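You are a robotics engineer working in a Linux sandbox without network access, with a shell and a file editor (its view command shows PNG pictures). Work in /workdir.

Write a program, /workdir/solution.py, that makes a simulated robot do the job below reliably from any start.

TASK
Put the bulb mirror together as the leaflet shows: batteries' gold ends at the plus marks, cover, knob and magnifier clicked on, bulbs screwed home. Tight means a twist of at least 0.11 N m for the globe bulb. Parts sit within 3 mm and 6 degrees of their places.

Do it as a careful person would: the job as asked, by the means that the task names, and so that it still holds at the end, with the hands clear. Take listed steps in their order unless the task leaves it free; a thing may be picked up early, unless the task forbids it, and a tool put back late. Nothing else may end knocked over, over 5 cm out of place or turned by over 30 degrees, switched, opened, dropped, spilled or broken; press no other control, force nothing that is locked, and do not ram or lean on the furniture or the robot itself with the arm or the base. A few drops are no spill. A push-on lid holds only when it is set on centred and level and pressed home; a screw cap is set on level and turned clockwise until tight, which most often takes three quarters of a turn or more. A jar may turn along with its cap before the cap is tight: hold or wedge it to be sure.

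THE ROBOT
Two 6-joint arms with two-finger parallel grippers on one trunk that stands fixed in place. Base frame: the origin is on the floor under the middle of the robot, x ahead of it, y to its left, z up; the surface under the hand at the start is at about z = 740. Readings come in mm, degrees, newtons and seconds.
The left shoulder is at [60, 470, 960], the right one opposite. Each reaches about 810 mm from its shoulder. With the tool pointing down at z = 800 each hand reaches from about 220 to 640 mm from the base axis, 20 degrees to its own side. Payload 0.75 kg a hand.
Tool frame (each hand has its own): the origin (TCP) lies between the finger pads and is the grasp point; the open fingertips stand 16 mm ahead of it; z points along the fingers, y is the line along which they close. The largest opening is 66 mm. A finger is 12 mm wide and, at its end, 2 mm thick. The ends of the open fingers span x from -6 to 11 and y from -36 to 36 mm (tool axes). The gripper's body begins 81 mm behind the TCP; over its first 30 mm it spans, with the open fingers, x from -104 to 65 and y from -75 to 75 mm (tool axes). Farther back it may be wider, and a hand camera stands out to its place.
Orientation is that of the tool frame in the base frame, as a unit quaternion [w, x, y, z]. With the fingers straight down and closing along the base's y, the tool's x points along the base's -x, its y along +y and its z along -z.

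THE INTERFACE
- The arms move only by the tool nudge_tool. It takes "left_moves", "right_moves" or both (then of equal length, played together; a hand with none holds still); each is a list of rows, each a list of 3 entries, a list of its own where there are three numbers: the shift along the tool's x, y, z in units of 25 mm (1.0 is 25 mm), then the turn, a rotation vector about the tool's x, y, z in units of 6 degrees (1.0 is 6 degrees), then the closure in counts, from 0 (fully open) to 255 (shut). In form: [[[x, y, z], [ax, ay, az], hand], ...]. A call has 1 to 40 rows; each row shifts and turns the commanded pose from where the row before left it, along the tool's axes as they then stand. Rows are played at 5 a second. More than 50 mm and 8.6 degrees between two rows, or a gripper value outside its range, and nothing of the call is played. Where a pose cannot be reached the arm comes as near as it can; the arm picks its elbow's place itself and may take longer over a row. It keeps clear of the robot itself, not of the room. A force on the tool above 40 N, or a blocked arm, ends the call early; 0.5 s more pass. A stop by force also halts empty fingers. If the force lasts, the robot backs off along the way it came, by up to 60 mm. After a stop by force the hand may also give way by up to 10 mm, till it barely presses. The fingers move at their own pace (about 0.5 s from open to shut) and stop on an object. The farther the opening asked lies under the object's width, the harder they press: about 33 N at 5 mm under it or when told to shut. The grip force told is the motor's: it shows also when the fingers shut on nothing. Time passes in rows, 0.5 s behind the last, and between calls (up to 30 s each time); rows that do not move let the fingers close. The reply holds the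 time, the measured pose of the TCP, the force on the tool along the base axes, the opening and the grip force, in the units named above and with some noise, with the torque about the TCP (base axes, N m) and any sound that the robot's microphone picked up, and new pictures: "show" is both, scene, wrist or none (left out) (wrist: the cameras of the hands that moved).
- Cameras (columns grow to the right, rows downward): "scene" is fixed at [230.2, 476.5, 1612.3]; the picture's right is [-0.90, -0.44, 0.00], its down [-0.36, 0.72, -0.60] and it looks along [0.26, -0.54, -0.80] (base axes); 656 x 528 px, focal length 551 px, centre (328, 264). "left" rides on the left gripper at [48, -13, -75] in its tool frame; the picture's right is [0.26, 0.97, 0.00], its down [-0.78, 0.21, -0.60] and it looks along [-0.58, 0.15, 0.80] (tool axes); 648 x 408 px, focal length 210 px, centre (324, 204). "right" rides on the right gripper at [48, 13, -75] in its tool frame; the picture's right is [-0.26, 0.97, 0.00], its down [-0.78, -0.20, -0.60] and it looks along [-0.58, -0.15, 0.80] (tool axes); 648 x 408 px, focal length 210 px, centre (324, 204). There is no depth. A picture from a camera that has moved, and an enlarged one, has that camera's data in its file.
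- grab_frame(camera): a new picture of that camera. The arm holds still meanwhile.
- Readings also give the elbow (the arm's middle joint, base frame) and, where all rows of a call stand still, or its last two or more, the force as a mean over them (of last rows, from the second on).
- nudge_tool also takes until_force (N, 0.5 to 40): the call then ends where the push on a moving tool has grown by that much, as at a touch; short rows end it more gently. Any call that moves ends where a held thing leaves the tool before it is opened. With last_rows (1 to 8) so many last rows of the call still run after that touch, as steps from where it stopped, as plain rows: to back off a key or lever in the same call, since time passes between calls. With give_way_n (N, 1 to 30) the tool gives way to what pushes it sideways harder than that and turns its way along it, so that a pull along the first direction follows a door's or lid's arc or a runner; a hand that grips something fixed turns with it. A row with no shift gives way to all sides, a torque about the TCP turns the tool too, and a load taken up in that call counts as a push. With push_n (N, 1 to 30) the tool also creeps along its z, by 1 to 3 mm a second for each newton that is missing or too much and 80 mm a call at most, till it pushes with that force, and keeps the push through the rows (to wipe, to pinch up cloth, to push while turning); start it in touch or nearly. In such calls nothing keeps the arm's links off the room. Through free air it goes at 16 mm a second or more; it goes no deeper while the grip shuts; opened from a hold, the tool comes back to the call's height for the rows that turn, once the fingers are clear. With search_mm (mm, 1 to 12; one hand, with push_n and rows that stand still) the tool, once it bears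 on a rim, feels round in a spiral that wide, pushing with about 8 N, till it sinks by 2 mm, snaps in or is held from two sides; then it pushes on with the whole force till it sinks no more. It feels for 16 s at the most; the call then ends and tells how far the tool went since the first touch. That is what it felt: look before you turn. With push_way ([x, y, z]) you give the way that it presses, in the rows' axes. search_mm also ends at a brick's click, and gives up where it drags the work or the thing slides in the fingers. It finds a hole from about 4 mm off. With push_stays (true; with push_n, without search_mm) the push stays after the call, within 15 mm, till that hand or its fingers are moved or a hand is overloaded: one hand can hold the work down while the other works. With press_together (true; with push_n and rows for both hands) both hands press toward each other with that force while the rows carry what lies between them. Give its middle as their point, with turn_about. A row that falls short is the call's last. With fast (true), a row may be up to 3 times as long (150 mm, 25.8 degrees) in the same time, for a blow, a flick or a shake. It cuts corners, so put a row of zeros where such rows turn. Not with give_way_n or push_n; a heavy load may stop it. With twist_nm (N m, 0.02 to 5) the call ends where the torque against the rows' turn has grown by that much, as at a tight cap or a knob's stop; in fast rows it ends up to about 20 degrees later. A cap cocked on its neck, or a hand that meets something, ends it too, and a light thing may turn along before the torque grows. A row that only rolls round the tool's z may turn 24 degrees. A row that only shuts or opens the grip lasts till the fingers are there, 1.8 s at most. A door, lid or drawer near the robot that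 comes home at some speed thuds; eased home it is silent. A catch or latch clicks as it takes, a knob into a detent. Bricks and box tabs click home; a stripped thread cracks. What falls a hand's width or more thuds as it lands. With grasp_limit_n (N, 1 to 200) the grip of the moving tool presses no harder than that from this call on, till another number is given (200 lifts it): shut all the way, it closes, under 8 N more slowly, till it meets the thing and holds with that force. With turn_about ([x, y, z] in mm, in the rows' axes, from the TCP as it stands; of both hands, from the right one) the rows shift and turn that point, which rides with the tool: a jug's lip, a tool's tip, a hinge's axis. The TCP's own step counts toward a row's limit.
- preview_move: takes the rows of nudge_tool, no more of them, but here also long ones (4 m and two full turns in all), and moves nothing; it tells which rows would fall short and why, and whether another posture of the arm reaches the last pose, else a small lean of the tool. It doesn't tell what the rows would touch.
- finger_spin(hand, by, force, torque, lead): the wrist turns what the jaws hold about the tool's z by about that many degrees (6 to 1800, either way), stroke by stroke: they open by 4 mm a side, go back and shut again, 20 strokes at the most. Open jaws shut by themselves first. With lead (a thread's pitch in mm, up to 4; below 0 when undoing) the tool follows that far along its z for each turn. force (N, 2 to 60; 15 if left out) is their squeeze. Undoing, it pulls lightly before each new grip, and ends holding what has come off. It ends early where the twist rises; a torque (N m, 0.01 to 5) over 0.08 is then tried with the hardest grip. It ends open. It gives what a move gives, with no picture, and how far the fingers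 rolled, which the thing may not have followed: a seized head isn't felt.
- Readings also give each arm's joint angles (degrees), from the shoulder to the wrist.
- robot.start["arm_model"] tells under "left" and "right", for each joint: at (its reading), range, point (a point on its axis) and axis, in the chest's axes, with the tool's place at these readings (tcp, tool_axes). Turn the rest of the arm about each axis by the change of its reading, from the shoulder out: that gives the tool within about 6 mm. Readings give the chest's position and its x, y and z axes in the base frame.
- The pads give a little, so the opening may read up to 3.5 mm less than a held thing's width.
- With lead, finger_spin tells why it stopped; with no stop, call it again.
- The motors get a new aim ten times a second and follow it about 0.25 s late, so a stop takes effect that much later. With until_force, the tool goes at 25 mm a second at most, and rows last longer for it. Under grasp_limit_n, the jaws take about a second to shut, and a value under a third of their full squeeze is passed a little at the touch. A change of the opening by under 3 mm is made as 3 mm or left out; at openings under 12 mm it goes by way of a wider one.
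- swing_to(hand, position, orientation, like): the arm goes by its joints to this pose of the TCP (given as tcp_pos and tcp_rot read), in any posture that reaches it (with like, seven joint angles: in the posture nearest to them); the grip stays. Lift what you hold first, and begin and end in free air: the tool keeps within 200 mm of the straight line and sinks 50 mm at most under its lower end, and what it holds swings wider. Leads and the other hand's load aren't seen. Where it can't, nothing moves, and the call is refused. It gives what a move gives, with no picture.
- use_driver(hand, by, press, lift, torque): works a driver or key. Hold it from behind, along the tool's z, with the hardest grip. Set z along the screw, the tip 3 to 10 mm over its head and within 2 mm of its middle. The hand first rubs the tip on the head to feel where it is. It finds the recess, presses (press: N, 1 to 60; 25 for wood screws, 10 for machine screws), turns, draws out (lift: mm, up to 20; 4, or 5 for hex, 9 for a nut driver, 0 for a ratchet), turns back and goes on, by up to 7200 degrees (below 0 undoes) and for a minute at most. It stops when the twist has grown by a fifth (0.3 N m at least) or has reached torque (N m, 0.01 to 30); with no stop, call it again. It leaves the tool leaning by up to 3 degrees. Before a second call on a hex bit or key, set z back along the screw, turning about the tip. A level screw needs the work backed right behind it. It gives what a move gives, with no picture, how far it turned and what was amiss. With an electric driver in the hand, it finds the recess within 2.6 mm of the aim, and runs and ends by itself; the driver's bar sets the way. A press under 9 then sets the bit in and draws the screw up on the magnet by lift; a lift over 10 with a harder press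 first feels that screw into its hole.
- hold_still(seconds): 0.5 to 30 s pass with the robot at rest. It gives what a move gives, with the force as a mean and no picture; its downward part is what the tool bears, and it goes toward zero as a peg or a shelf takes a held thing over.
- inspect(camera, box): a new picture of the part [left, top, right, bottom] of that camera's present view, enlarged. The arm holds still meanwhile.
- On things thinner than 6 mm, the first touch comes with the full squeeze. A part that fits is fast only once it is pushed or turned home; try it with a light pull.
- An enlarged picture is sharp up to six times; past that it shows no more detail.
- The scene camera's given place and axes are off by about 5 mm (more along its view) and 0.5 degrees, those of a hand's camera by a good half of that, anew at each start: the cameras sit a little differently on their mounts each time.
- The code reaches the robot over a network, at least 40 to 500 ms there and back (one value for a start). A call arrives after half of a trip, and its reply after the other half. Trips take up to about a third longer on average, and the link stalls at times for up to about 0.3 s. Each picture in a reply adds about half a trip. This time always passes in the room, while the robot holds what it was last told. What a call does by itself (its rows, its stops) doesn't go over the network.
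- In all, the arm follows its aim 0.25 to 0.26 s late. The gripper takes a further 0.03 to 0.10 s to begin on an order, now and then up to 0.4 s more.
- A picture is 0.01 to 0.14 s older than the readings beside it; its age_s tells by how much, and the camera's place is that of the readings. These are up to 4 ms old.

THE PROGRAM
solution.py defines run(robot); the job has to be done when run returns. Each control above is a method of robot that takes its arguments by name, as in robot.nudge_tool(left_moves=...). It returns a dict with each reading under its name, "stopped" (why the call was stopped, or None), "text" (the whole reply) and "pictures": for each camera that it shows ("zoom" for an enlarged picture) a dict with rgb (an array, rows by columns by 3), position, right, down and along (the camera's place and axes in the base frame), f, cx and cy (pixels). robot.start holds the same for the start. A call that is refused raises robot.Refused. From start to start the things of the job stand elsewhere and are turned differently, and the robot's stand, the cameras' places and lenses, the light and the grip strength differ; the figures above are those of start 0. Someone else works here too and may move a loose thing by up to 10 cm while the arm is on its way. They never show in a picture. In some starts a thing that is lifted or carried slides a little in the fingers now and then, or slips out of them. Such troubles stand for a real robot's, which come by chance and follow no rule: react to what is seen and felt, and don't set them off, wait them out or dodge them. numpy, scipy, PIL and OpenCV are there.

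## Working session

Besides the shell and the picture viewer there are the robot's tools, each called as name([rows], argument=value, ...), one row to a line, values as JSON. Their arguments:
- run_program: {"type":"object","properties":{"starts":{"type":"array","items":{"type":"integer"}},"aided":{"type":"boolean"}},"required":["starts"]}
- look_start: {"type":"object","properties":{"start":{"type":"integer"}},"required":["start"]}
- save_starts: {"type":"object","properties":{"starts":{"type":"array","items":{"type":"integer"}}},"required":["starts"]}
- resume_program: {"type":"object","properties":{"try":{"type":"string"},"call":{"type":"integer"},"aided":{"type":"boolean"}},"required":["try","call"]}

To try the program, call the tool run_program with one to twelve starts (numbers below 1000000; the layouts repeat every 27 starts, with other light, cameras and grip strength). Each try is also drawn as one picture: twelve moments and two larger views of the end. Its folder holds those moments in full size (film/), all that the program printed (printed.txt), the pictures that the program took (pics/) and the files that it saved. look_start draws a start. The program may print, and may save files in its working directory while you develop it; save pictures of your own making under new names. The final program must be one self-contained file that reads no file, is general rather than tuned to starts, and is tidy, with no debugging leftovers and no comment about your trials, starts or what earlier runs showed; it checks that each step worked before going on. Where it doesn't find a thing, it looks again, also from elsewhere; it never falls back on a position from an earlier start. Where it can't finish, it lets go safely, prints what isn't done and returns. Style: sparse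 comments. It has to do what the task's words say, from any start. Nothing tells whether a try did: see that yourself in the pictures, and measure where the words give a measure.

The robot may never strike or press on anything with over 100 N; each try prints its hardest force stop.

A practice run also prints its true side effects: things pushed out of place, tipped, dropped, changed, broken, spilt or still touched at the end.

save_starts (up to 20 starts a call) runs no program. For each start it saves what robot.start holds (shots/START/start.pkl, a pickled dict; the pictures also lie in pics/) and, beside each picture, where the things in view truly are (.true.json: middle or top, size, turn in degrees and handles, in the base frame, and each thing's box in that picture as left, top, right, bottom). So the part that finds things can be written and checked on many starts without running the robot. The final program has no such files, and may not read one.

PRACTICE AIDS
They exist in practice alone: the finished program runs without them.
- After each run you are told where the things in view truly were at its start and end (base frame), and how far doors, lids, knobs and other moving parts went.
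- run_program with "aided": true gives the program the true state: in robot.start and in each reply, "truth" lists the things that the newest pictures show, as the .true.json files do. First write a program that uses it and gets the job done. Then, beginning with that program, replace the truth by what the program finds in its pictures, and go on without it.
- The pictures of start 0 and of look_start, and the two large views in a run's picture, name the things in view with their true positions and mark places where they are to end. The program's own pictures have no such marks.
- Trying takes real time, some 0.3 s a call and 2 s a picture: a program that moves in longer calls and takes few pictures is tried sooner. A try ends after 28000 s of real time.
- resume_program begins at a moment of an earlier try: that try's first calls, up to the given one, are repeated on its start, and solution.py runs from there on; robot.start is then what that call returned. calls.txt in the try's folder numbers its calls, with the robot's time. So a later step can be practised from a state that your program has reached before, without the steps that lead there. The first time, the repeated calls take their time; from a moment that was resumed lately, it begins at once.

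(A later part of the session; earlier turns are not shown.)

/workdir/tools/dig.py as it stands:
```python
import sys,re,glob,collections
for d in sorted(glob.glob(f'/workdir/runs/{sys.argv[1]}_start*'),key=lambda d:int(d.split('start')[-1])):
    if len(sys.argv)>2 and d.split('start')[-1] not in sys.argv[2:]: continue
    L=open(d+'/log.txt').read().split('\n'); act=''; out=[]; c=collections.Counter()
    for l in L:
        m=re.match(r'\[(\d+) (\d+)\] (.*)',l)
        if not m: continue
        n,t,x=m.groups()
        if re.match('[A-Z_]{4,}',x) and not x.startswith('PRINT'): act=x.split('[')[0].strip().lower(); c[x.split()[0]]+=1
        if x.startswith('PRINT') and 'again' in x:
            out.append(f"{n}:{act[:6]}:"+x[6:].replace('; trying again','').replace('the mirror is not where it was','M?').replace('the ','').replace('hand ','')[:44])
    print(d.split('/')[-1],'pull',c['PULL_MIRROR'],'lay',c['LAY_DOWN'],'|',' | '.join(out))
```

run_program(starts=[1,2,3,4,5,8,11,12,13,14,15,16], aided=true)

```text
start 1: the program ran to its end; ended at 1726 s after 761 calls; force stops 0; side effects: none; picture: runs/026_start1/film.png
truly, at the start (base frame, mm): bulb mirror middle [523.0, -117.0, 762.0], turned -88.0 degrees; battery middle [341.0, 103.0, 747.0], turned 105.0 degrees; battery middle [488.0, 329.0, 747.0], turned -24.0 degrees; battery cover middle [441.0, 201.0, 756.0], turned -88.0 degrees; dimmer knob middle [463.0, -359.0, 753.0], turned -36.0 degrees; round magnifier middle [436.0, -557.0, 750.0], turned -30.0 degrees; globe bulb middle [754.0, 319.0, 755.0], turned -142.0 degrees; globe bulb middle [608.0, 217.0, 765.0], turned 13.0 degrees; globe bulb middle [577.0, 60.0, 755.0], turned -92.0 degrees; globe bulb middle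 [508.0, -345.0, 760.0], turned -154.0 degrees; globe bulb middle [477.0, -421.0, 760.0], turned -144.0 degrees; globe bulb middle [647.0, -609.0, 755.0], turned 68.0 degrees; battery tray middle [536.0, 204.0, 749.0], turned -88.0 degrees; bulb tray middle [501.0, -413.0, 749.0], turned -90.0 degrees
truly, at the end (base frame, mm): bulb mirror middle [412.0, -109.0, 762.0], turned -114.0 degrees; battery cover middle [341.0, -43.0, 777.0], turned -115.0 degrees; dimmer knob middle [293.0, -148.0, 774.0], turned -21.0 degrees; round magnifier middle [379.0, -142.0, 777.0], turned 87.0 degrees; globe bulb middle [327.0, -200.0, 797.0], turned 4.0 degrees; globe bulb middle [386.0, -227.0, 797.0], turned -13.0 degrees; globe bulb middle [484.0, -12.0, 797.0], turned 0.0 degrees; globe bulb middle [543.0, -39.0, 797.0], turned 130.0 degrees; globe bulb middle [424.0, 15.0, 797.0], turned -140.0 degrees; globe bulb middle [445.0, -254.0, 797.0], turned -128.0 degrees; bulb tray middle [501.0, -413.0, 749.0], turned -90.0 degrees; blue pyjama top middle [693.0, 538.0, 775.0], its own corners (two of the hem, then the upper outer ends) [[614.0, 534.0, 745.0], [686.0, 540.0, 745.0], [743.0, 439.0, 745.0], [638.0, 615.0, 745.0]], the middle of its top edge [778.0, 514.0, 749.0], 20% lying open; wash tub middle [690.0, 529.0, 785.0], turned -90.0 degrees
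the bulb has been moved; trying again
the bulb is not where it was; trying again
the bulb has been moved; trying again
The bulb mirror is put together.

start 2: the program ran to its end; ended at 1129 s after 678 calls; force stops 0; side effects: none; picture: runs/026_start2/film.png
truly, at the start (base frame, mm): bulb mirror middle [525.0, -100.0, 762.0], turned -90.0 degrees; battery middle [454.0, 293.0, 752.0], turned -149.0 degrees; battery middle [354.0, 176.0, 747.0], turned -40.0 degrees; battery cover middle [434.0, 189.0, 756.0], turned -86.0 degrees; dimmer knob middle [417.0, -286.0, 748.0], turned 78.0 degrees; round magnifier middle [422.0, -472.0, 755.0], turned 9.0 degrees; globe bulb middle [651.0, 305.0, 761.0], turned 41.0 degrees; globe bulb middle [556.0, 265.0, 760.0], turned -75.0 degrees; globe bulb middle [540.0, 90.0, 755.0], turned -74.0 degrees; globe bulb middle [473.0, -357.0, 760.0], turned -98.0 degrees; globe bulb middle [586.0, -420.0, 760.0], turned -82.0 degrees; globe bulb middle [555.0, -488.0, 775.0], turned -90.0 degrees; bulb tray middle [510.0, -423.0, 749.0], turned -90.0 degrees; battery tray middle [531.0, 223.0, 749.0], turned -90.0 degrees
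truly, at the end (base frame, mm): bulb mirror middle [414.0, -76.0, 762.0], turned -100.0 degrees; battery cover middle [329.0, -30.0, 777.0], turned 80.0 degrees; dimmer knob middle [308.0, -143.0, 774.0], turned 60.0 degrees; round magnifier middle [391.0, -116.0, 777.0], turned 48.0 degrees; globe bulb middle [460.0, 36.0, 797.0], turned 137.0 degrees; globe bulb middle [354.0, -185.0, 797.0], turned 108.0 degrees; globe bulb middle [524.0, 24.0, 797.0], turned 177.0 degrees; globe bulb middle [482.0, -208.0, 797.0], turned -77.0 degrees; globe bulb middle [418.0, -196.0, 797.0], turned -75.0 degrees; globe bulb middle [396.0, 48.0, 797.0], turned -71.0 degrees; bulb tray middle [509.0, -423.0, 749.0], turned -90.0 degrees; battery tray middle [532.0, 222.0, 749.0], turned -91.0 degrees; blue pyjama top middle [693.0, 529.0, 776.0], its own corners (two of the hem, then the upper outer ends) [[614.0, 525.0, 745.0], [686.0, 533.0, 745.0], [742.0, 431.0, 745.0], [638.0, 606.0, 745.0]], the middle of its top edge [777.0, 506.0, 749.0], 20% lying open; wash tub middle [690.0, 520.0, 785.0], turned -90.0 degrees
the battery has been moved; trying again
The bulb mirror is put together.

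start 3: the program ran to its end; ended at 1343 s after 753 calls; force stops 0; side effects: none; picture: runs/026_start3/film.png
truly, at the start (base frame, mm): bulb mirror middle [510.0, -118.0, 762.0], turned -174.0 degrees; battery middle [452.0, 70.0, 747.0], turned 125.0 degrees; battery middle [486.0, 267.0, 752.0], turned 115.0 degrees; battery cover middle [417.0, 236.0, 756.0], turned -95.0 degrees; dimmer knob middle [375.0, -297.0, 748.0], turned 50.0 degrees; round magnifier middle [422.0, -438.0, 755.0], turned 170.0 degrees; globe bulb middle [556.0, 314.0, 761.0], turned -56.0 degrees; globe bulb middle [529.0, 228.0, 760.0], turned -135.0 degrees; globe bulb middle [484.0, 150.0, 762.0], turned -102.0 degrees; globe bulb middle [532.0, -304.0, 761.0], turned -13.0 degrees; globe bulb middle [538.0, -376.0, 760.0], turned 102.0 degrees; globe bulb middle [521.0, -558.0, 755.0], turned -31.0 degrees; battery tray middle [512.0, 227.0, 749.0], turned -95.0 degrees; bulb tray middle [514.0, -396.0, 749.0], turned -93.0 degrees
truly, at the end (base frame, mm): bulb mirror middle [413.0, -87.0, 762.0], turned -170.0 degrees; battery cover middle [428.0, 9.0, 777.0], turned -170.0 degrees; dimmer knob middle [314.0, -10.0, 774.0], turned 119.0 degrees; round magnifier middle [367.0, -78.0, 777.0], turned -130.0 degrees; globe bulb middle [312.0, -195.0, 797.0], turned 126.0 degrees; globe bulb middle [290.0, -67.0, 797.0], turned 97.0 degrees; globe bulb middle [523.0, -28.0, 797.0], turned 161.0 degrees; globe bulb middle [534.0, -92.0, 797.0], turned -165.0 degrees; globe bulb middle [301.0, -131.0, 797.0], turned -107.0 degrees; globe bulb middle [545.0, -156.0, 797.0], turned -134.0 degrees; bulb tray middle [514.0, -396.0, 749.0], turned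 -93.0 degrees; battery tray middle [512.0, 227.0, 749.0], turned -95.0 degrees; blue pyjama top middle [695.0, 530.0, 776.0], its own corners (two of the hem, then the upper outer ends) [[616.0, 525.0, 745.0], [688.0, 534.0, 745.0], [745.0, 432.0, 745.0], [640.0, 607.0, 745.0]], the middle of its top edge [780.0, 508.0, 749.0], 20% lying open; wash tub middle [692.0, 521.0, 785.0], turned -89.0 degrees
the magnifier has been moved; trying again
left bulb 3 could not be gripped; trying again
the left hand missed its grip; trying again
The bulb mirror is put together.

start 4: the program ran to its end; ended at 2291 s after 898 calls; force stops 0; side effects: none; picture: runs/026_start4/film.png
truly, at the start (base frame, mm): bulb mirror middle [538.0, -70.0, 762.0], turned 87.0 degrees; battery middle [342.0, 87.0, 747.0], turned -156.0 degrees; battery middle [493.0, 233.0, 752.0], turned 151.0 degrees; battery cover middle [427.0, 231.0, 756.0], turned -90.0 degrees; dimmer knob middle [486.0, -352.0, 753.0], turned -78.0 degrees; round magnifier middle [373.0, -529.0, 750.0], turned 53.0 degrees; globe bulb middle [547.0, 314.0, 760.0], turned -35.0 degrees; globe bulb middle [660.0, 292.0, 759.0], turned 37.0 degrees; globe bulb middle [539.0, 158.0, 760.0], turned 112.0 degrees; globe bulb middle [541.0, -349.0, 775.0], turned -78.0 degrees; globe bulb middle [529.0, -427.0, 760.0], turned -12.0 degrees; globe bulb middle [587.0, -550.0, 755.0], turned -119.0 degrees; battery tray middle [522.0, 231.0, 749.0], turned -90.0 degrees; bulb tray middle [511.0, -423.0, 749.0], turned -78.0 degrees
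truly, at the end (base frame, mm): bulb mirror middle [388.0, -133.0, 762.0], turned 77.0 degrees; battery cover middle [471.0, -182.0, 777.0], turned -103.0 degrees; dimmer knob middle [496.0, -70.0, 774.0], turned -1.0 degrees; round magnifier middle [413.0, -94.0, 777.0], turned 166.0 degrees; globe bulb middle [453.0, -27.0, 797.0], turned 124.0 degrees; globe bulb middle [785.0, 321.0, 756.0], turned 79.0 degrees; globe bulb middle [390.0, -12.0, 797.0], turned 162.0 degrees; globe bulb middle [401.0, -257.0, 797.0], turned -77.0 degrees; globe bulb middle [337.0, -242.0, 797.0], turned -177.0 degrees; globe bulb middle [274.0, -228.0, 797.0], turned -82.0 degrees; bulb tray middle [510.0, -423.0, 749.0], turned -77.0 degrees; battery tray middle [521.0, 230.0, 749.0], turned -90.0 degrees; blue pyjama top middle [693.0, 529.0, 776.0], its own corners (two of the hem, then the upper outer ends) [[614.0, 525.0, 745.0], [686.0, 533.0, 745.0], [742.0, 431.0, 745.0], [638.0, 606.0, 745.0]], the middle of its top edge [777.0, 507.0, 749.0], 20% lying open; wash tub middle [690.0, 520.0, 785.0], turned -90.0 degrees
the left hand missed its grip; trying again
the bulb cannot be reached; trying again
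the bulb cannot be reached; trying again
Not done: right bulb 1

start 5: the program ran to its end; ended at 1232 s after 706 calls; force stops 0; side effects: none; picture: runs/026_start5/film.png
truly, at the start (base frame, mm): bulb mirror middle [519.0, -107.0, 762.0], turned -91.0 degrees; battery middle [498.0, 271.0, 752.0], turned 85.0 degrees; battery middle [418.0, 84.0, 747.0], turned -47.0 degrees; battery cover middle [420.0, 215.0, 756.0], turned -90.0 degrees; dimmer knob middle [412.0, -351.0, 753.0], turned -34.0 degrees; round magnifier middle [411.0, -483.0, 755.0], turned 90.0 degrees; globe bulb middle [489.0, 367.0, 755.0], turned 56.0 degrees; globe bulb middle [589.0, 262.0, 760.0], turned 76.0 degrees; globe bulb middle [544.0, 120.0, 761.0], turned -64.0 degrees; globe bulb middle [568.0, -322.0, 761.0], turned 87.0 degrees; globe bulb middle [568.0, -442.0, 760.0], turned -94.0 degrees; globe bulb middle [485.0, -567.0, 755.0], turned -116.0 degrees; battery tray middle [515.0, 215.0, 749.0], turned -90.0 degrees; bulb tray middle [507.0, -401.0, 749.0], turned -85.0 degrees
truly, at the end (base frame, mm): bulb mirror middle [421.0, -71.0, 762.0], turned -97.0 degrees; battery cover middle [333.0, -29.0, 777.0], turned 83.0 degrees; dimmer knob middle [319.0, -143.0, 774.0], turned 11.0 degrees; round magnifier middle [399.0, -112.0, 777.0], turned 141.0 degrees; globe bulb middle [525.0, 35.0, 797.0], turned 150.0 degrees; globe bulb middle [366.0, -183.0, 797.0], turned 107.0 degrees; globe bulb middle [460.0, 43.0, 797.0], turned 136.0 degrees; globe bulb middle [431.0, -191.0, 797.0], turned 138.0 degrees; globe bulb middle [495.0, -199.0, 797.0], turned 156.0 degrees; globe bulb middle [396.0, 52.0, 797.0], turned -83.0 degrees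; bulb tray middle [508.0, -398.0, 749.0], turned -86.0 degrees; battery tray middle [514.0, 215.0, 749.0], turned -90.0 degrees; blue pyjama top middle [693.0, 529.0, 776.0], its own corners (two of the hem, then the upper outer ends) [[614.0, 525.0, 745.0], [686.0, 533.0, 745.0], [742.0, 431.0, 745.0], [638.0, 606.0, 745.0]], the middle of its top edge [777.0, 506.0, 749.0], 20% lying open; wash tub middle [690.0, 520.0, 785.0], turned -90.0 degrees
The bulb mirror is put together.

start 8: the program ran to its end; ended at 1180 s after 714 calls; force stops 0; side effects: none; picture: runs/026_start8/film.png
truly, at the start (base frame, mm): bulb mirror middle [524.0, -127.0, 762.0], turned -5.0 degrees; battery middle [488.0, 352.0, 747.0], turned 86.0 degrees; battery middle [419.0, 285.0, 752.0], turned -77.0 degrees; battery cover middle [353.0, 137.0, 751.0], turned -104.0 degrees; dimmer knob middle [445.0, -362.0, 753.0], turned 141.0 degrees; round magnifier middle [355.0, -438.0, 750.0], turned 170.0 degrees; globe bulb middle [560.0, 280.0, 775.0], turned -90.0 degrees; globe bulb middle [522.0, 200.0, 760.0], turned 22.0 degrees; globe bulb middle [549.0, 99.0, 758.0], turned -157.0 degrees; globe bulb middle [595.0, -314.0, 760.0], turned 130.0 degrees; globe bulb middle [583.0, -394.0, 775.0], turned -84.0 degrees; globe bulb middle [482.0, -464.0, 760.0], turned 116.0 degrees; battery tray middle [515.0, 215.0, 749.0], turned -90.0 degrees
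truly, at the end (base frame, mm): bulb mirror middle [416.0, -149.0, 762.0], turned -13.0 degrees; battery cover middle [366.0, -231.0, 777.0], turned -13.0 degrees; dimmer knob middle [478.0, -258.0, 774.0], turned 147.0 degrees; round magnifier middle [455.0, -174.0, 777.0], turned -163.0 degrees; globe bulb middle [321.0, -34.0, 797.0], turned -129.0 degrees; globe bulb middle [307.0, -98.0, 797.0], turned 116.0 degrees; globe bulb middle [522.0, -214.0, 797.0], turned -118.0 degrees; globe bulb middle [536.0, -151.0, 797.0], turned -133.0 degrees; globe bulb middle [551.0, -88.0, 797.0], turned -77.0 degrees; globe bulb middle [292.0, -161.0, 797.0], turned -127.0 degrees; bulb tray middle [536.0, -400.0, 749.0], turned -84.0 degrees; battery tray middle [514.0, 213.0, 749.0], turned -89.0 degrees; blue pyjama top middle [693.0, 529.0, 776.0], its own corners (two of the hem, then the upper outer ends) [[614.0, 525.0, 745.0], [686.0, 533.0, 745.0], [742.0, 431.0, 745.0], [638.0, 606.0, 745.0]], the middle of its top edge [777.0, 506.0, 749.0], 20% lying open; wash tub middle [690.0, 520.0, 785.0], turned -90.0 degrees
The bulb mirror is put together.

start 11: the program ran to its end; ended at 2776 s after 1178 calls; force stops 0; side effects: mir bulb3 on the floor; picture: runs/026_start11/film.png
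truly, at the start (base frame, mm): bulb mirror middle [552.0, -123.0, 762.0], turned 8.0 degrees; battery middle [405.0, 143.0, 747.0], turned 31.0 degrees; battery middle [446.0, 70.0, 747.0], turned -152.0 degrees; battery cover middle [470.0, 215.0, 756.0], turned -90.0 degrees; dimmer knob middle [459.0, -356.0, 753.0], turned -15.0 degrees; round magnifier middle [508.0, -547.0, 750.0], turned -173.0 degrees; globe bulb middle [645.0, 287.0, 760.0], turned 161.0 degrees; globe bulb middle [553.0, 237.0, 760.0], turned 105.0 degrees; globe bulb middle [582.0, 118.0, 762.0], turned -167.0 degrees; globe bulb middle [559.0, -345.0, 775.0], turned -80.0 degrees; globe bulb middle [606.0, -411.0, 760.0], turned 54.0 degrees; globe bulb middle [543.0, -476.0, 760.0], turned -62.0 degrees; battery tray middle [565.0, 215.0, 749.0], turned -90.0 degrees
truly, at the end (base frame, mm): bulb mirror middle [457.0, -164.0, 761.0], turned 3.0 degrees; battery cover middle [432.0, -258.0, 776.0], turned -177.0 degrees; dimmer knob middle [547.0, -252.0, 774.0], turned -73.0 degrees; round magnifier middle [502.0, -178.0, 776.0], turned -65.0 degrees; globe bulb middle [573.0, -133.0, 797.0], turned 73.0 degrees; globe bulb middle [570.0, -68.0, 797.0], turned -161.0 degrees; globe bulb middle [494.0, 680.0, 15.0], turned -90.0 degrees; globe bulb middle [334.0, -81.0, 795.0], turned -85.0 degrees; globe bulb middle [341.0, -211.0, 795.0], turned -82.0 degrees; globe bulb middle [338.0, -146.0, 795.0], turned -130.0 degrees; bulb tray middle [524.0, -417.0, 749.0], turned -80.0 degrees
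the battery has been moved; trying again
right bulb 1 could not be gripped; trying again
right bulb 1 does not sit right; trying again
Not done: right bulb 3

start 12: the program ran to its end; ended at 1396 s after 840 calls; force stops 0; side effects: none; picture: runs/026_start12/film.png
truly, at the start (base frame, mm): bulb mirror middle [549.0, -113.0, 762.0], turned 18.0 degrees; battery middle [392.0, 208.0, 747.0], turned -150.0 degrees; battery middle [393.0, 97.0, 747.0], turned 109.0 degrees; battery cover middle [475.0, 230.0, 756.0], turned -92.0 degrees; dimmer knob middle [566.0, -372.0, 753.0], turned -19.0 degrees; round magnifier middle [475.0, -471.0, 755.0], turned -46.0 degrees; globe bulb middle [673.0, 284.0, 761.0], turned -60.0 degrees; globe bulb middle [583.0, 280.0, 760.0], turned -73.0 degrees; globe bulb middle [583.0, 92.0, 756.0], turned -88.0 degrees; globe bulb middle [617.0, -378.0, 775.0], turned -100.0 degrees; globe bulb middle [599.0, -469.0, 760.0], turned -49.0 degrees; globe bulb middle [618.0, -599.0, 755.0], turned 165.0 degrees; battery tray middle [570.0, 228.0, 749.0], turned -92.0 degrees
truly, at the end (base frame, mm): bulb mirror middle [465.0, -185.0, 761.0], turned 1.0 degrees; battery cover middle [436.0, -278.0, 776.0], turned -180.0 degrees; dimmer knob middle [551.0, -276.0, 774.0], turned 31.0 degrees; round magnifier middle [509.0, -201.0, 776.0], turned -26.0 degrees; globe bulb middle [582.0, -159.0, 797.0], turned 50.0 degrees; globe bulb middle [582.0, -94.0, 797.0], turned -76.0 degrees; globe bulb middle [583.0, -224.0, 797.0], turned -78.0 degrees; globe bulb middle [346.0, -97.0, 795.0], turned -104.0 degrees; globe bulb middle [346.0, -162.0, 795.0], turned 154.0 degrees; globe bulb middle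 [347.0, -227.0, 795.0], turned -4.0 degrees; bulb tray middle [561.0, -434.0, 749.0], turned -100.0 degrees
battery 1 does not sit right; trying again
the battery slipped out of the right hand; trying again
the bulb has been moved; trying again
The bulb mirror is put together.

start 13: the program ran to its end; ended at 1427 s after 775 calls; force stops 0; side effects: none; picture: runs/026_start13/film.png
truly, at the start (base frame, mm): bulb mirror middle [618.0, -102.0, 762.0], turned -80.0 degrees; battery middle [556.0, 90.0, 747.0], turned 2.0 degrees; battery middle [531.0, 172.0, 752.0], turned -91.0 degrees; battery cover middle [482.0, 218.0, 756.0], turned -91.0 degrees; dimmer knob middle [505.0, -360.0, 753.0], turned -86.0 degrees; round magnifier middle [478.0, -456.0, 755.0], turned 177.0 degrees; globe bulb middle [540.0, 226.0, 760.0], turned -113.0 degrees; globe bulb middle [622.0, 217.0, 775.0], turned -91.0 degrees; globe bulb middle [621.0, 152.0, 775.0], turned -91.0 degrees; globe bulb middle [575.0, -333.0, 760.0], turned -82.0 degrees; globe bulb middle [614.0, -403.0, 775.0], turned -86.0 degrees; globe bulb middle [558.0, -568.0, 755.0], turned -82.0 degrees; bulb tray middle [569.0, -406.0, 749.0], turned -86.0 degrees; battery tray middle [577.0, 217.0, 749.0], turned -91.0 degrees
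truly, at the end (base frame, mm): bulb mirror middle [453.0, -59.0, 762.0], turned -94.0 degrees; battery cover middle [363.0, -23.0, 777.0], turned -94.0 degrees; dimmer knob middle [356.0, -138.0, 774.0], turned -45.0 degrees; round magnifier middle [434.0, -102.0, 777.0], turned -177.0 degrees; globe bulb middle [406.0, -174.0, 797.0], turned -169.0 degrees; globe bulb middle [551.0, 53.0, 797.0], turned -24.0 degrees; globe bulb middle [486.0, 57.0, 797.0], turned -105.0 degrees; globe bulb middle [470.0, -178.0, 797.0], turned -142.0 degrees; globe bulb middle [421.0, 61.0, 797.0], turned -10.0 degrees; globe bulb middle [535.0, -183.0, 797.0], turned -157.0 degrees; bulb tray middle [569.0, -406.0, 749.0], turned -86.0 degrees
the battery slipped out of the left hand; trying again
knob did not enter; trying again
The bulb mirror is put together.

start 14: the program ran to its end; ended at 1382 s after 767 calls; force stops 0; side effects: none; picture: runs/026_start14/film.png
truly, at the start (base frame, mm): bulb mirror middle [510.0, -110.0, 762.0], turned -92.0 degrees; battery middle [512.0, 236.0, 752.0], turned -96.0 degrees; battery middle [449.0, 87.0, 747.0], turned 132.0 degrees; battery cover middle [421.0, 229.0, 756.0], turned -88.0 degrees; dimmer knob middle [509.0, -369.0, 753.0], turned 167.0 degrees; round magnifier middle [422.0, -540.0, 750.0], turned -70.0 degrees; globe bulb middle [582.0, 291.0, 760.0], turned -105.0 degrees; globe bulb middle [561.0, 234.0, 775.0], turned -88.0 degrees; globe bulb middle [587.0, 149.0, 764.0], turned 52.0 degrees; globe bulb middle [533.0, -315.0, 763.0], turned 64.0 degrees; globe bulb middle [560.0, -415.0, 775.0], turned -90.0 degrees; globe bulb middle [597.0, -566.0, 755.0], turned -110.0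 degrees; battery tray middle [516.0, 232.0, 749.0], turned -88.0 degrees
truly, at the end (base frame, mm): bulb mirror middle [393.0, -42.0, 762.0], turned -95.0 degrees; battery cover middle [304.0, -4.0, 777.0], turned -95.0 degrees; dimmer knob middle [293.0, -118.0, 774.0], turned 142.0 degrees; round magnifier middle [373.0, -84.0, 777.0], turned 66.0 degrees; globe bulb middle [342.0, -156.0, 797.0], turned 45.0 degrees; globe bulb middle [494.0, 67.0, 797.0], turned -134.0 degrees; globe bulb middle [407.0, -162.0, 797.0], turned 96.0 degrees; globe bulb middle [364.0, 79.0, 797.0], turned 169.0 degrees; globe bulb middle [429.0, 73.0, 797.0], turned -31.0 degrees; globe bulb middle [471.0, -168.0, 797.0], turned 167.0 degrees; bulb tray middle [514.0, -415.0, 749.0], turned -90.0 degrees; battery tray middle [514.0, 233.0, 749.0], turned -88.0 degrees; blue pyjama top middle [693.0, 529.0, 776.0], its own corners (two of the hem, then the upper outer ends) [[614.0, 525.0, 745.0], [686.0, 533.0, 745.0], [742.0, 431.0, 745.0], [638.0, 606.0, 745.0]], the middle of its top edge [777.0, 506.0, 749.0], 20% lying open; wash tub middle [690.0, 520.0, 785.0], turned -90.0 degrees
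the bulb is not where it was; trying again
The bulb mirror is put together.

start 15: the program ran to its end; ended at 1240 s after 766 calls; force stops 2, the hardest at 42 N; side effects: none; picture: runs/026_start15/film.png
truly, at the start (base frame, mm): bulb mirror middle [525.0, -50.0, 762.0], turned -90.0 degrees; battery middle [508.0, 380.0, 747.0], turned 58.0 degrees; battery middle [530.0, 145.0, 752.0], turned 1.0 degrees; battery cover middle [475.0, 235.0, 756.0], turned -90.0 degrees; dimmer knob middle [432.0, -234.0, 748.0], turned -157.0 degrees; round magnifier middle [408.0, -426.0, 755.0], turned -105.0 degrees; globe bulb middle [659.0, 322.0, 761.0], turned -140.0 degrees; globe bulb middle [587.0, 250.0, 760.0], turned -118.0 degrees; globe bulb middle [568.0, 186.0, 760.0], turned -63.0 degrees; globe bulb middle [525.0, -296.0, 758.0], turned 132.0 degrees; globe bulb middle [560.0, -428.0, 760.0], turned 0.0 degrees; globe bulb middle [503.0, -477.0, 775.0], turned -105.0 degrees; battery tray middle [570.0, 234.0, 749.0], turned -90.0 degrees; bulb tray middle [476.0, -402.0, 749.0], turned -105.0 degrees
truly, at the end (base frame, mm): bulb mirror middle [417.0, -76.0, 762.0], turned -72.0 degrees; battery cover middle [320.0, -76.0, 777.0], turned -72.0 degrees; dimmer knob middle [355.0, -185.0, 774.0], turned 178.0 degrees; round magnifier middle [415.0, -123.0, 777.0], turned -56.0 degrees; globe bulb middle [415.0, -201.0, 797.0], turned -147.0 degrees; globe bulb middle [405.0, 44.0, 797.0], turned 106.0 degrees; globe bulb middle [467.0, 63.0, 797.0], turned 85.0 degrees; globe bulb middle [476.0, -181.0, 797.0], turned -156.0 degrees; globe bulb middle [538.0, -162.0, 797.0], turned 115.0 degrees; globe bulb middle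 [343.0, 24.0, 797.0], turned -87.0 degrees; bulb tray middle [476.0, -403.0, 749.0], turned -105.0 degrees; battery tray middle [570.0, 240.0, 749.0], turned -91.0 degrees
cover did not click; trying again
The bulb mirror is put together.

start 16: the program ran to its end; ended at 1408 s after 744 calls; force stops 0; side effects: none; picture: runs/026_start16/film.png
truly, at the start (base frame, mm): bulb mirror middle [501.0, -134.0, 762.0], turned 177.0 degrees; battery middle [407.0, 72.0, 747.0], turned 124.0 degrees; battery middle [498.0, 243.0, 752.0], turned 160.0 degrees; battery cover middle [430.0, 230.0, 756.0], turned -90.0 degrees; dimmer knob middle [433.0, -372.0, 753.0], turned 33.0 degrees; round magnifier middle [371.0, -542.0, 750.0], turned -80.0 degrees; globe bulb middle [719.0, 323.0, 755.0], turned -121.0 degrees; globe bulb middle [579.0, 207.0, 760.0], turned -2.0 degrees; globe bulb middle [554.0, 82.0, 755.0], turned 112.0 degrees; globe bulb middle [551.0, -330.0, 761.0], turned -51.0 degrees; globe bulb middle [569.0, -411.0, 775.0], turned -92.0 degrees; globe bulb middle [562.0, -563.0, 755.0], turned -60.0 degrees; battery tray middle [525.0, 230.0, 749.0], turned -90.0 degrees; bulb tray middle [524.0, -409.0, 749.0], turned -92.0 degrees
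truly, at the end (base frame, mm): bulb mirror middle [390.0, -89.0, 761.0], turned 180.0 degrees; battery cover middle [420.0, 3.0, 776.0], turned 180.0 degrees; dimmer knob middle [305.0, 3.0, 772.0], turned 70.0 degrees; round magnifier middle [345.0, -73.0, 775.0], turned -31.0 degrees; globe bulb middle [271.0, -179.0, 795.0], turned 125.0 degrees; globe bulb middle [271.0, -49.0, 795.0], turned 75.0 degrees; globe bulb middle [271.0, -114.0, 795.0], turned 154.0 degrees; globe bulb middle [507.0, -180.0, 797.0], turned 114.0 degrees; globe bulb middle [507.0, -50.0, 797.0], turned -37.0 degrees; globe bulb middle [507.0, -115.0, 797.0], turned -172.0 degrees; bulb tray middle [523.0, -409.0, 749.0], turned -92.0 degrees; battery tray middle [525.0, 231.0, 749.0], turned -90.0 degrees; blue pyjama top middle [693.0, 529.0, 776.0], its own corners (two of the hem, then the upper outer ends) [[614.0, 525.0, 745.0], [686.0, 533.0, 745.0], [742.0, 431.0, 745.0], [638.0, 606.0, 745.0]], the middle of its top edge [777.0, 506.0, 749.0], 20% lying open; wash tub middle [690.0, 520.0, 785.0], turned -90.0 degrees
left bulb 2 did not enter; trying again
the bulb is not where it was; trying again
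right bulb 1 did not enter; trying again
The bulb mirror is put together.
```

```bash
cd /workdir; python tools/dig.py 026 | cut -c1-600; python tools/ins.py 026 battery cover knob magnifier bulb bad
```

```text
026_start1 pull 2 lay 4 | 558:fetch :bulb has been moved | 584:fetch :bulb is not where it was | 694:fetch :bulb has been moved
026_start2 pull 2 lay 0 | 69:fetch :battery has been moved
026_start3 pull 1 lay 1 | 211:fetch :magnifier has been moved | 325:screw_:left bulb 3 could not be gripped | 662:fetch :left missed its grip
026_start4 pull 2 lay 2 | 657:fetch :left missed its grip | 673:fetch :bulb cannot be reached | 676:survey:bulb cannot be reached | 689:survey:bulb cannot be reached | 702:survey:bulb cannot be reached | 715:survey:bulb cannot be reached | 724:survey:bulb cannot be reached | 727:survey:bulb cannot be reached | 740:survey:bulb cannot be reached | 748:survey:bulb cannot be reached | 761:survey:bulb cannot be reached | 769:survey:bulb cannot be reached | 772:survey:bulb cannot be reached | 775:survey:bulb cannot be reached | 788:survey:bulb cannot be reached | 801:survey:bulb cannot be reached | 
026_start5 pull 3 lay 2 | 
026_start8 pull 1 lay 4 | 
026_start11 pull 1 lay 5 | 52:fetch :battery has been moved | 571:screw_:right bulb 1 could not be gripped | 575:screw_:right bulb 1 does not sit right | 772:search:no bulb was found | 790:search:no bulb was found | 808:search:no bulb was found | 826:search:no bulb was found | 846:search:no bulb was found | 864:search:no bulb was found | 882:search:no bulb was found | 900:search:no bulb was found | 918:search:no bulb was found | 938:search:no bulb was found | 956:search:no bulb was found | 974:search:no bulb was found | 992:search:no bulb was found | 1013:search:bulb is not where it was | 1031
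026_start12 pull 2 lay 5 | 119:press_:battery 1 does not sit right | 131:fetch :battery slipped out of right hand | 448:fetch :bulb has been moved
026_start13 pull 4 lay 1 | 87:fetch :battery slipped out of left hand | 258:insert:knob did not enter
026_start14 pull 3 lay 2 | 696:fetch :bulb is not where it was
026_start15 pull 3 lay 2 | 210:press_:cover did not click
026_start16 pull 2 lay 2 | 341:insert:left bulb 2 did not enter | 661:fetch :bulb is not where it was | 692:insert:right bulb 1 did not enter
battery 25
  12/80R e67t40 m1.7 e67t40 m0.6 l1.8@4.1 5:3.9 5s:3.6 13s:3.3 |P 10 16 21 25 29 33 ! not sit right
cover 12
  15/164L e130t12 m1.1 e131t12 m0.8 l0.8@1.2 5:0.6 5s:0.6 5s:0.5 5s:0.6 5s:0.4 13:0.4 |P 10 16 21 25 29 stop 33 ! did not click |P 10 16 21 25 29 33 SNAP
knob 13
  13/241R e92t2 m1.5 e92t2 m0.2 l1.0@8.1 5:7.8 9:6.7 ! did not enter
magnifier 12
bulb 73
  16/329R e100t39 m1.0 l2.6@7.2 2:6.4 4:4.8 ! did not enter
  16/674L e128t44 m1.1 e128t44 m0.5 l1.9@5.8 2:5.8 4:5.8 ! did not enter
```

```bash
cd /workdir && ls runs | tail -30 && wc -l src/[a-w]_*.py src/dev.py
```

```text
020_start10
020_start11
020_start12
020_start2
020_start3
020_start4
020_start5
020_start6
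020_start7
020_start8
020_start9
021_start0
022_start1
022_start16
023_start1
024_start1
024_start2
025_start1
026_start1
026_start11
026_start12
026_start13
026_start14
026_start15
026_start16
026_start2
026_start3
026_start4
026_start5
026_start8
    85 src/a_geom.py
   284 src/b_view.py
   139 src/c_models.py
   192 src/c_parts.py
   256 src/d_arm.py
   162 src/e_rig.py
   181 src/f_bench.py
   284 src/g_plan.py
   472 src/h_job.py
   131 src/dev.py
  2186 total
```

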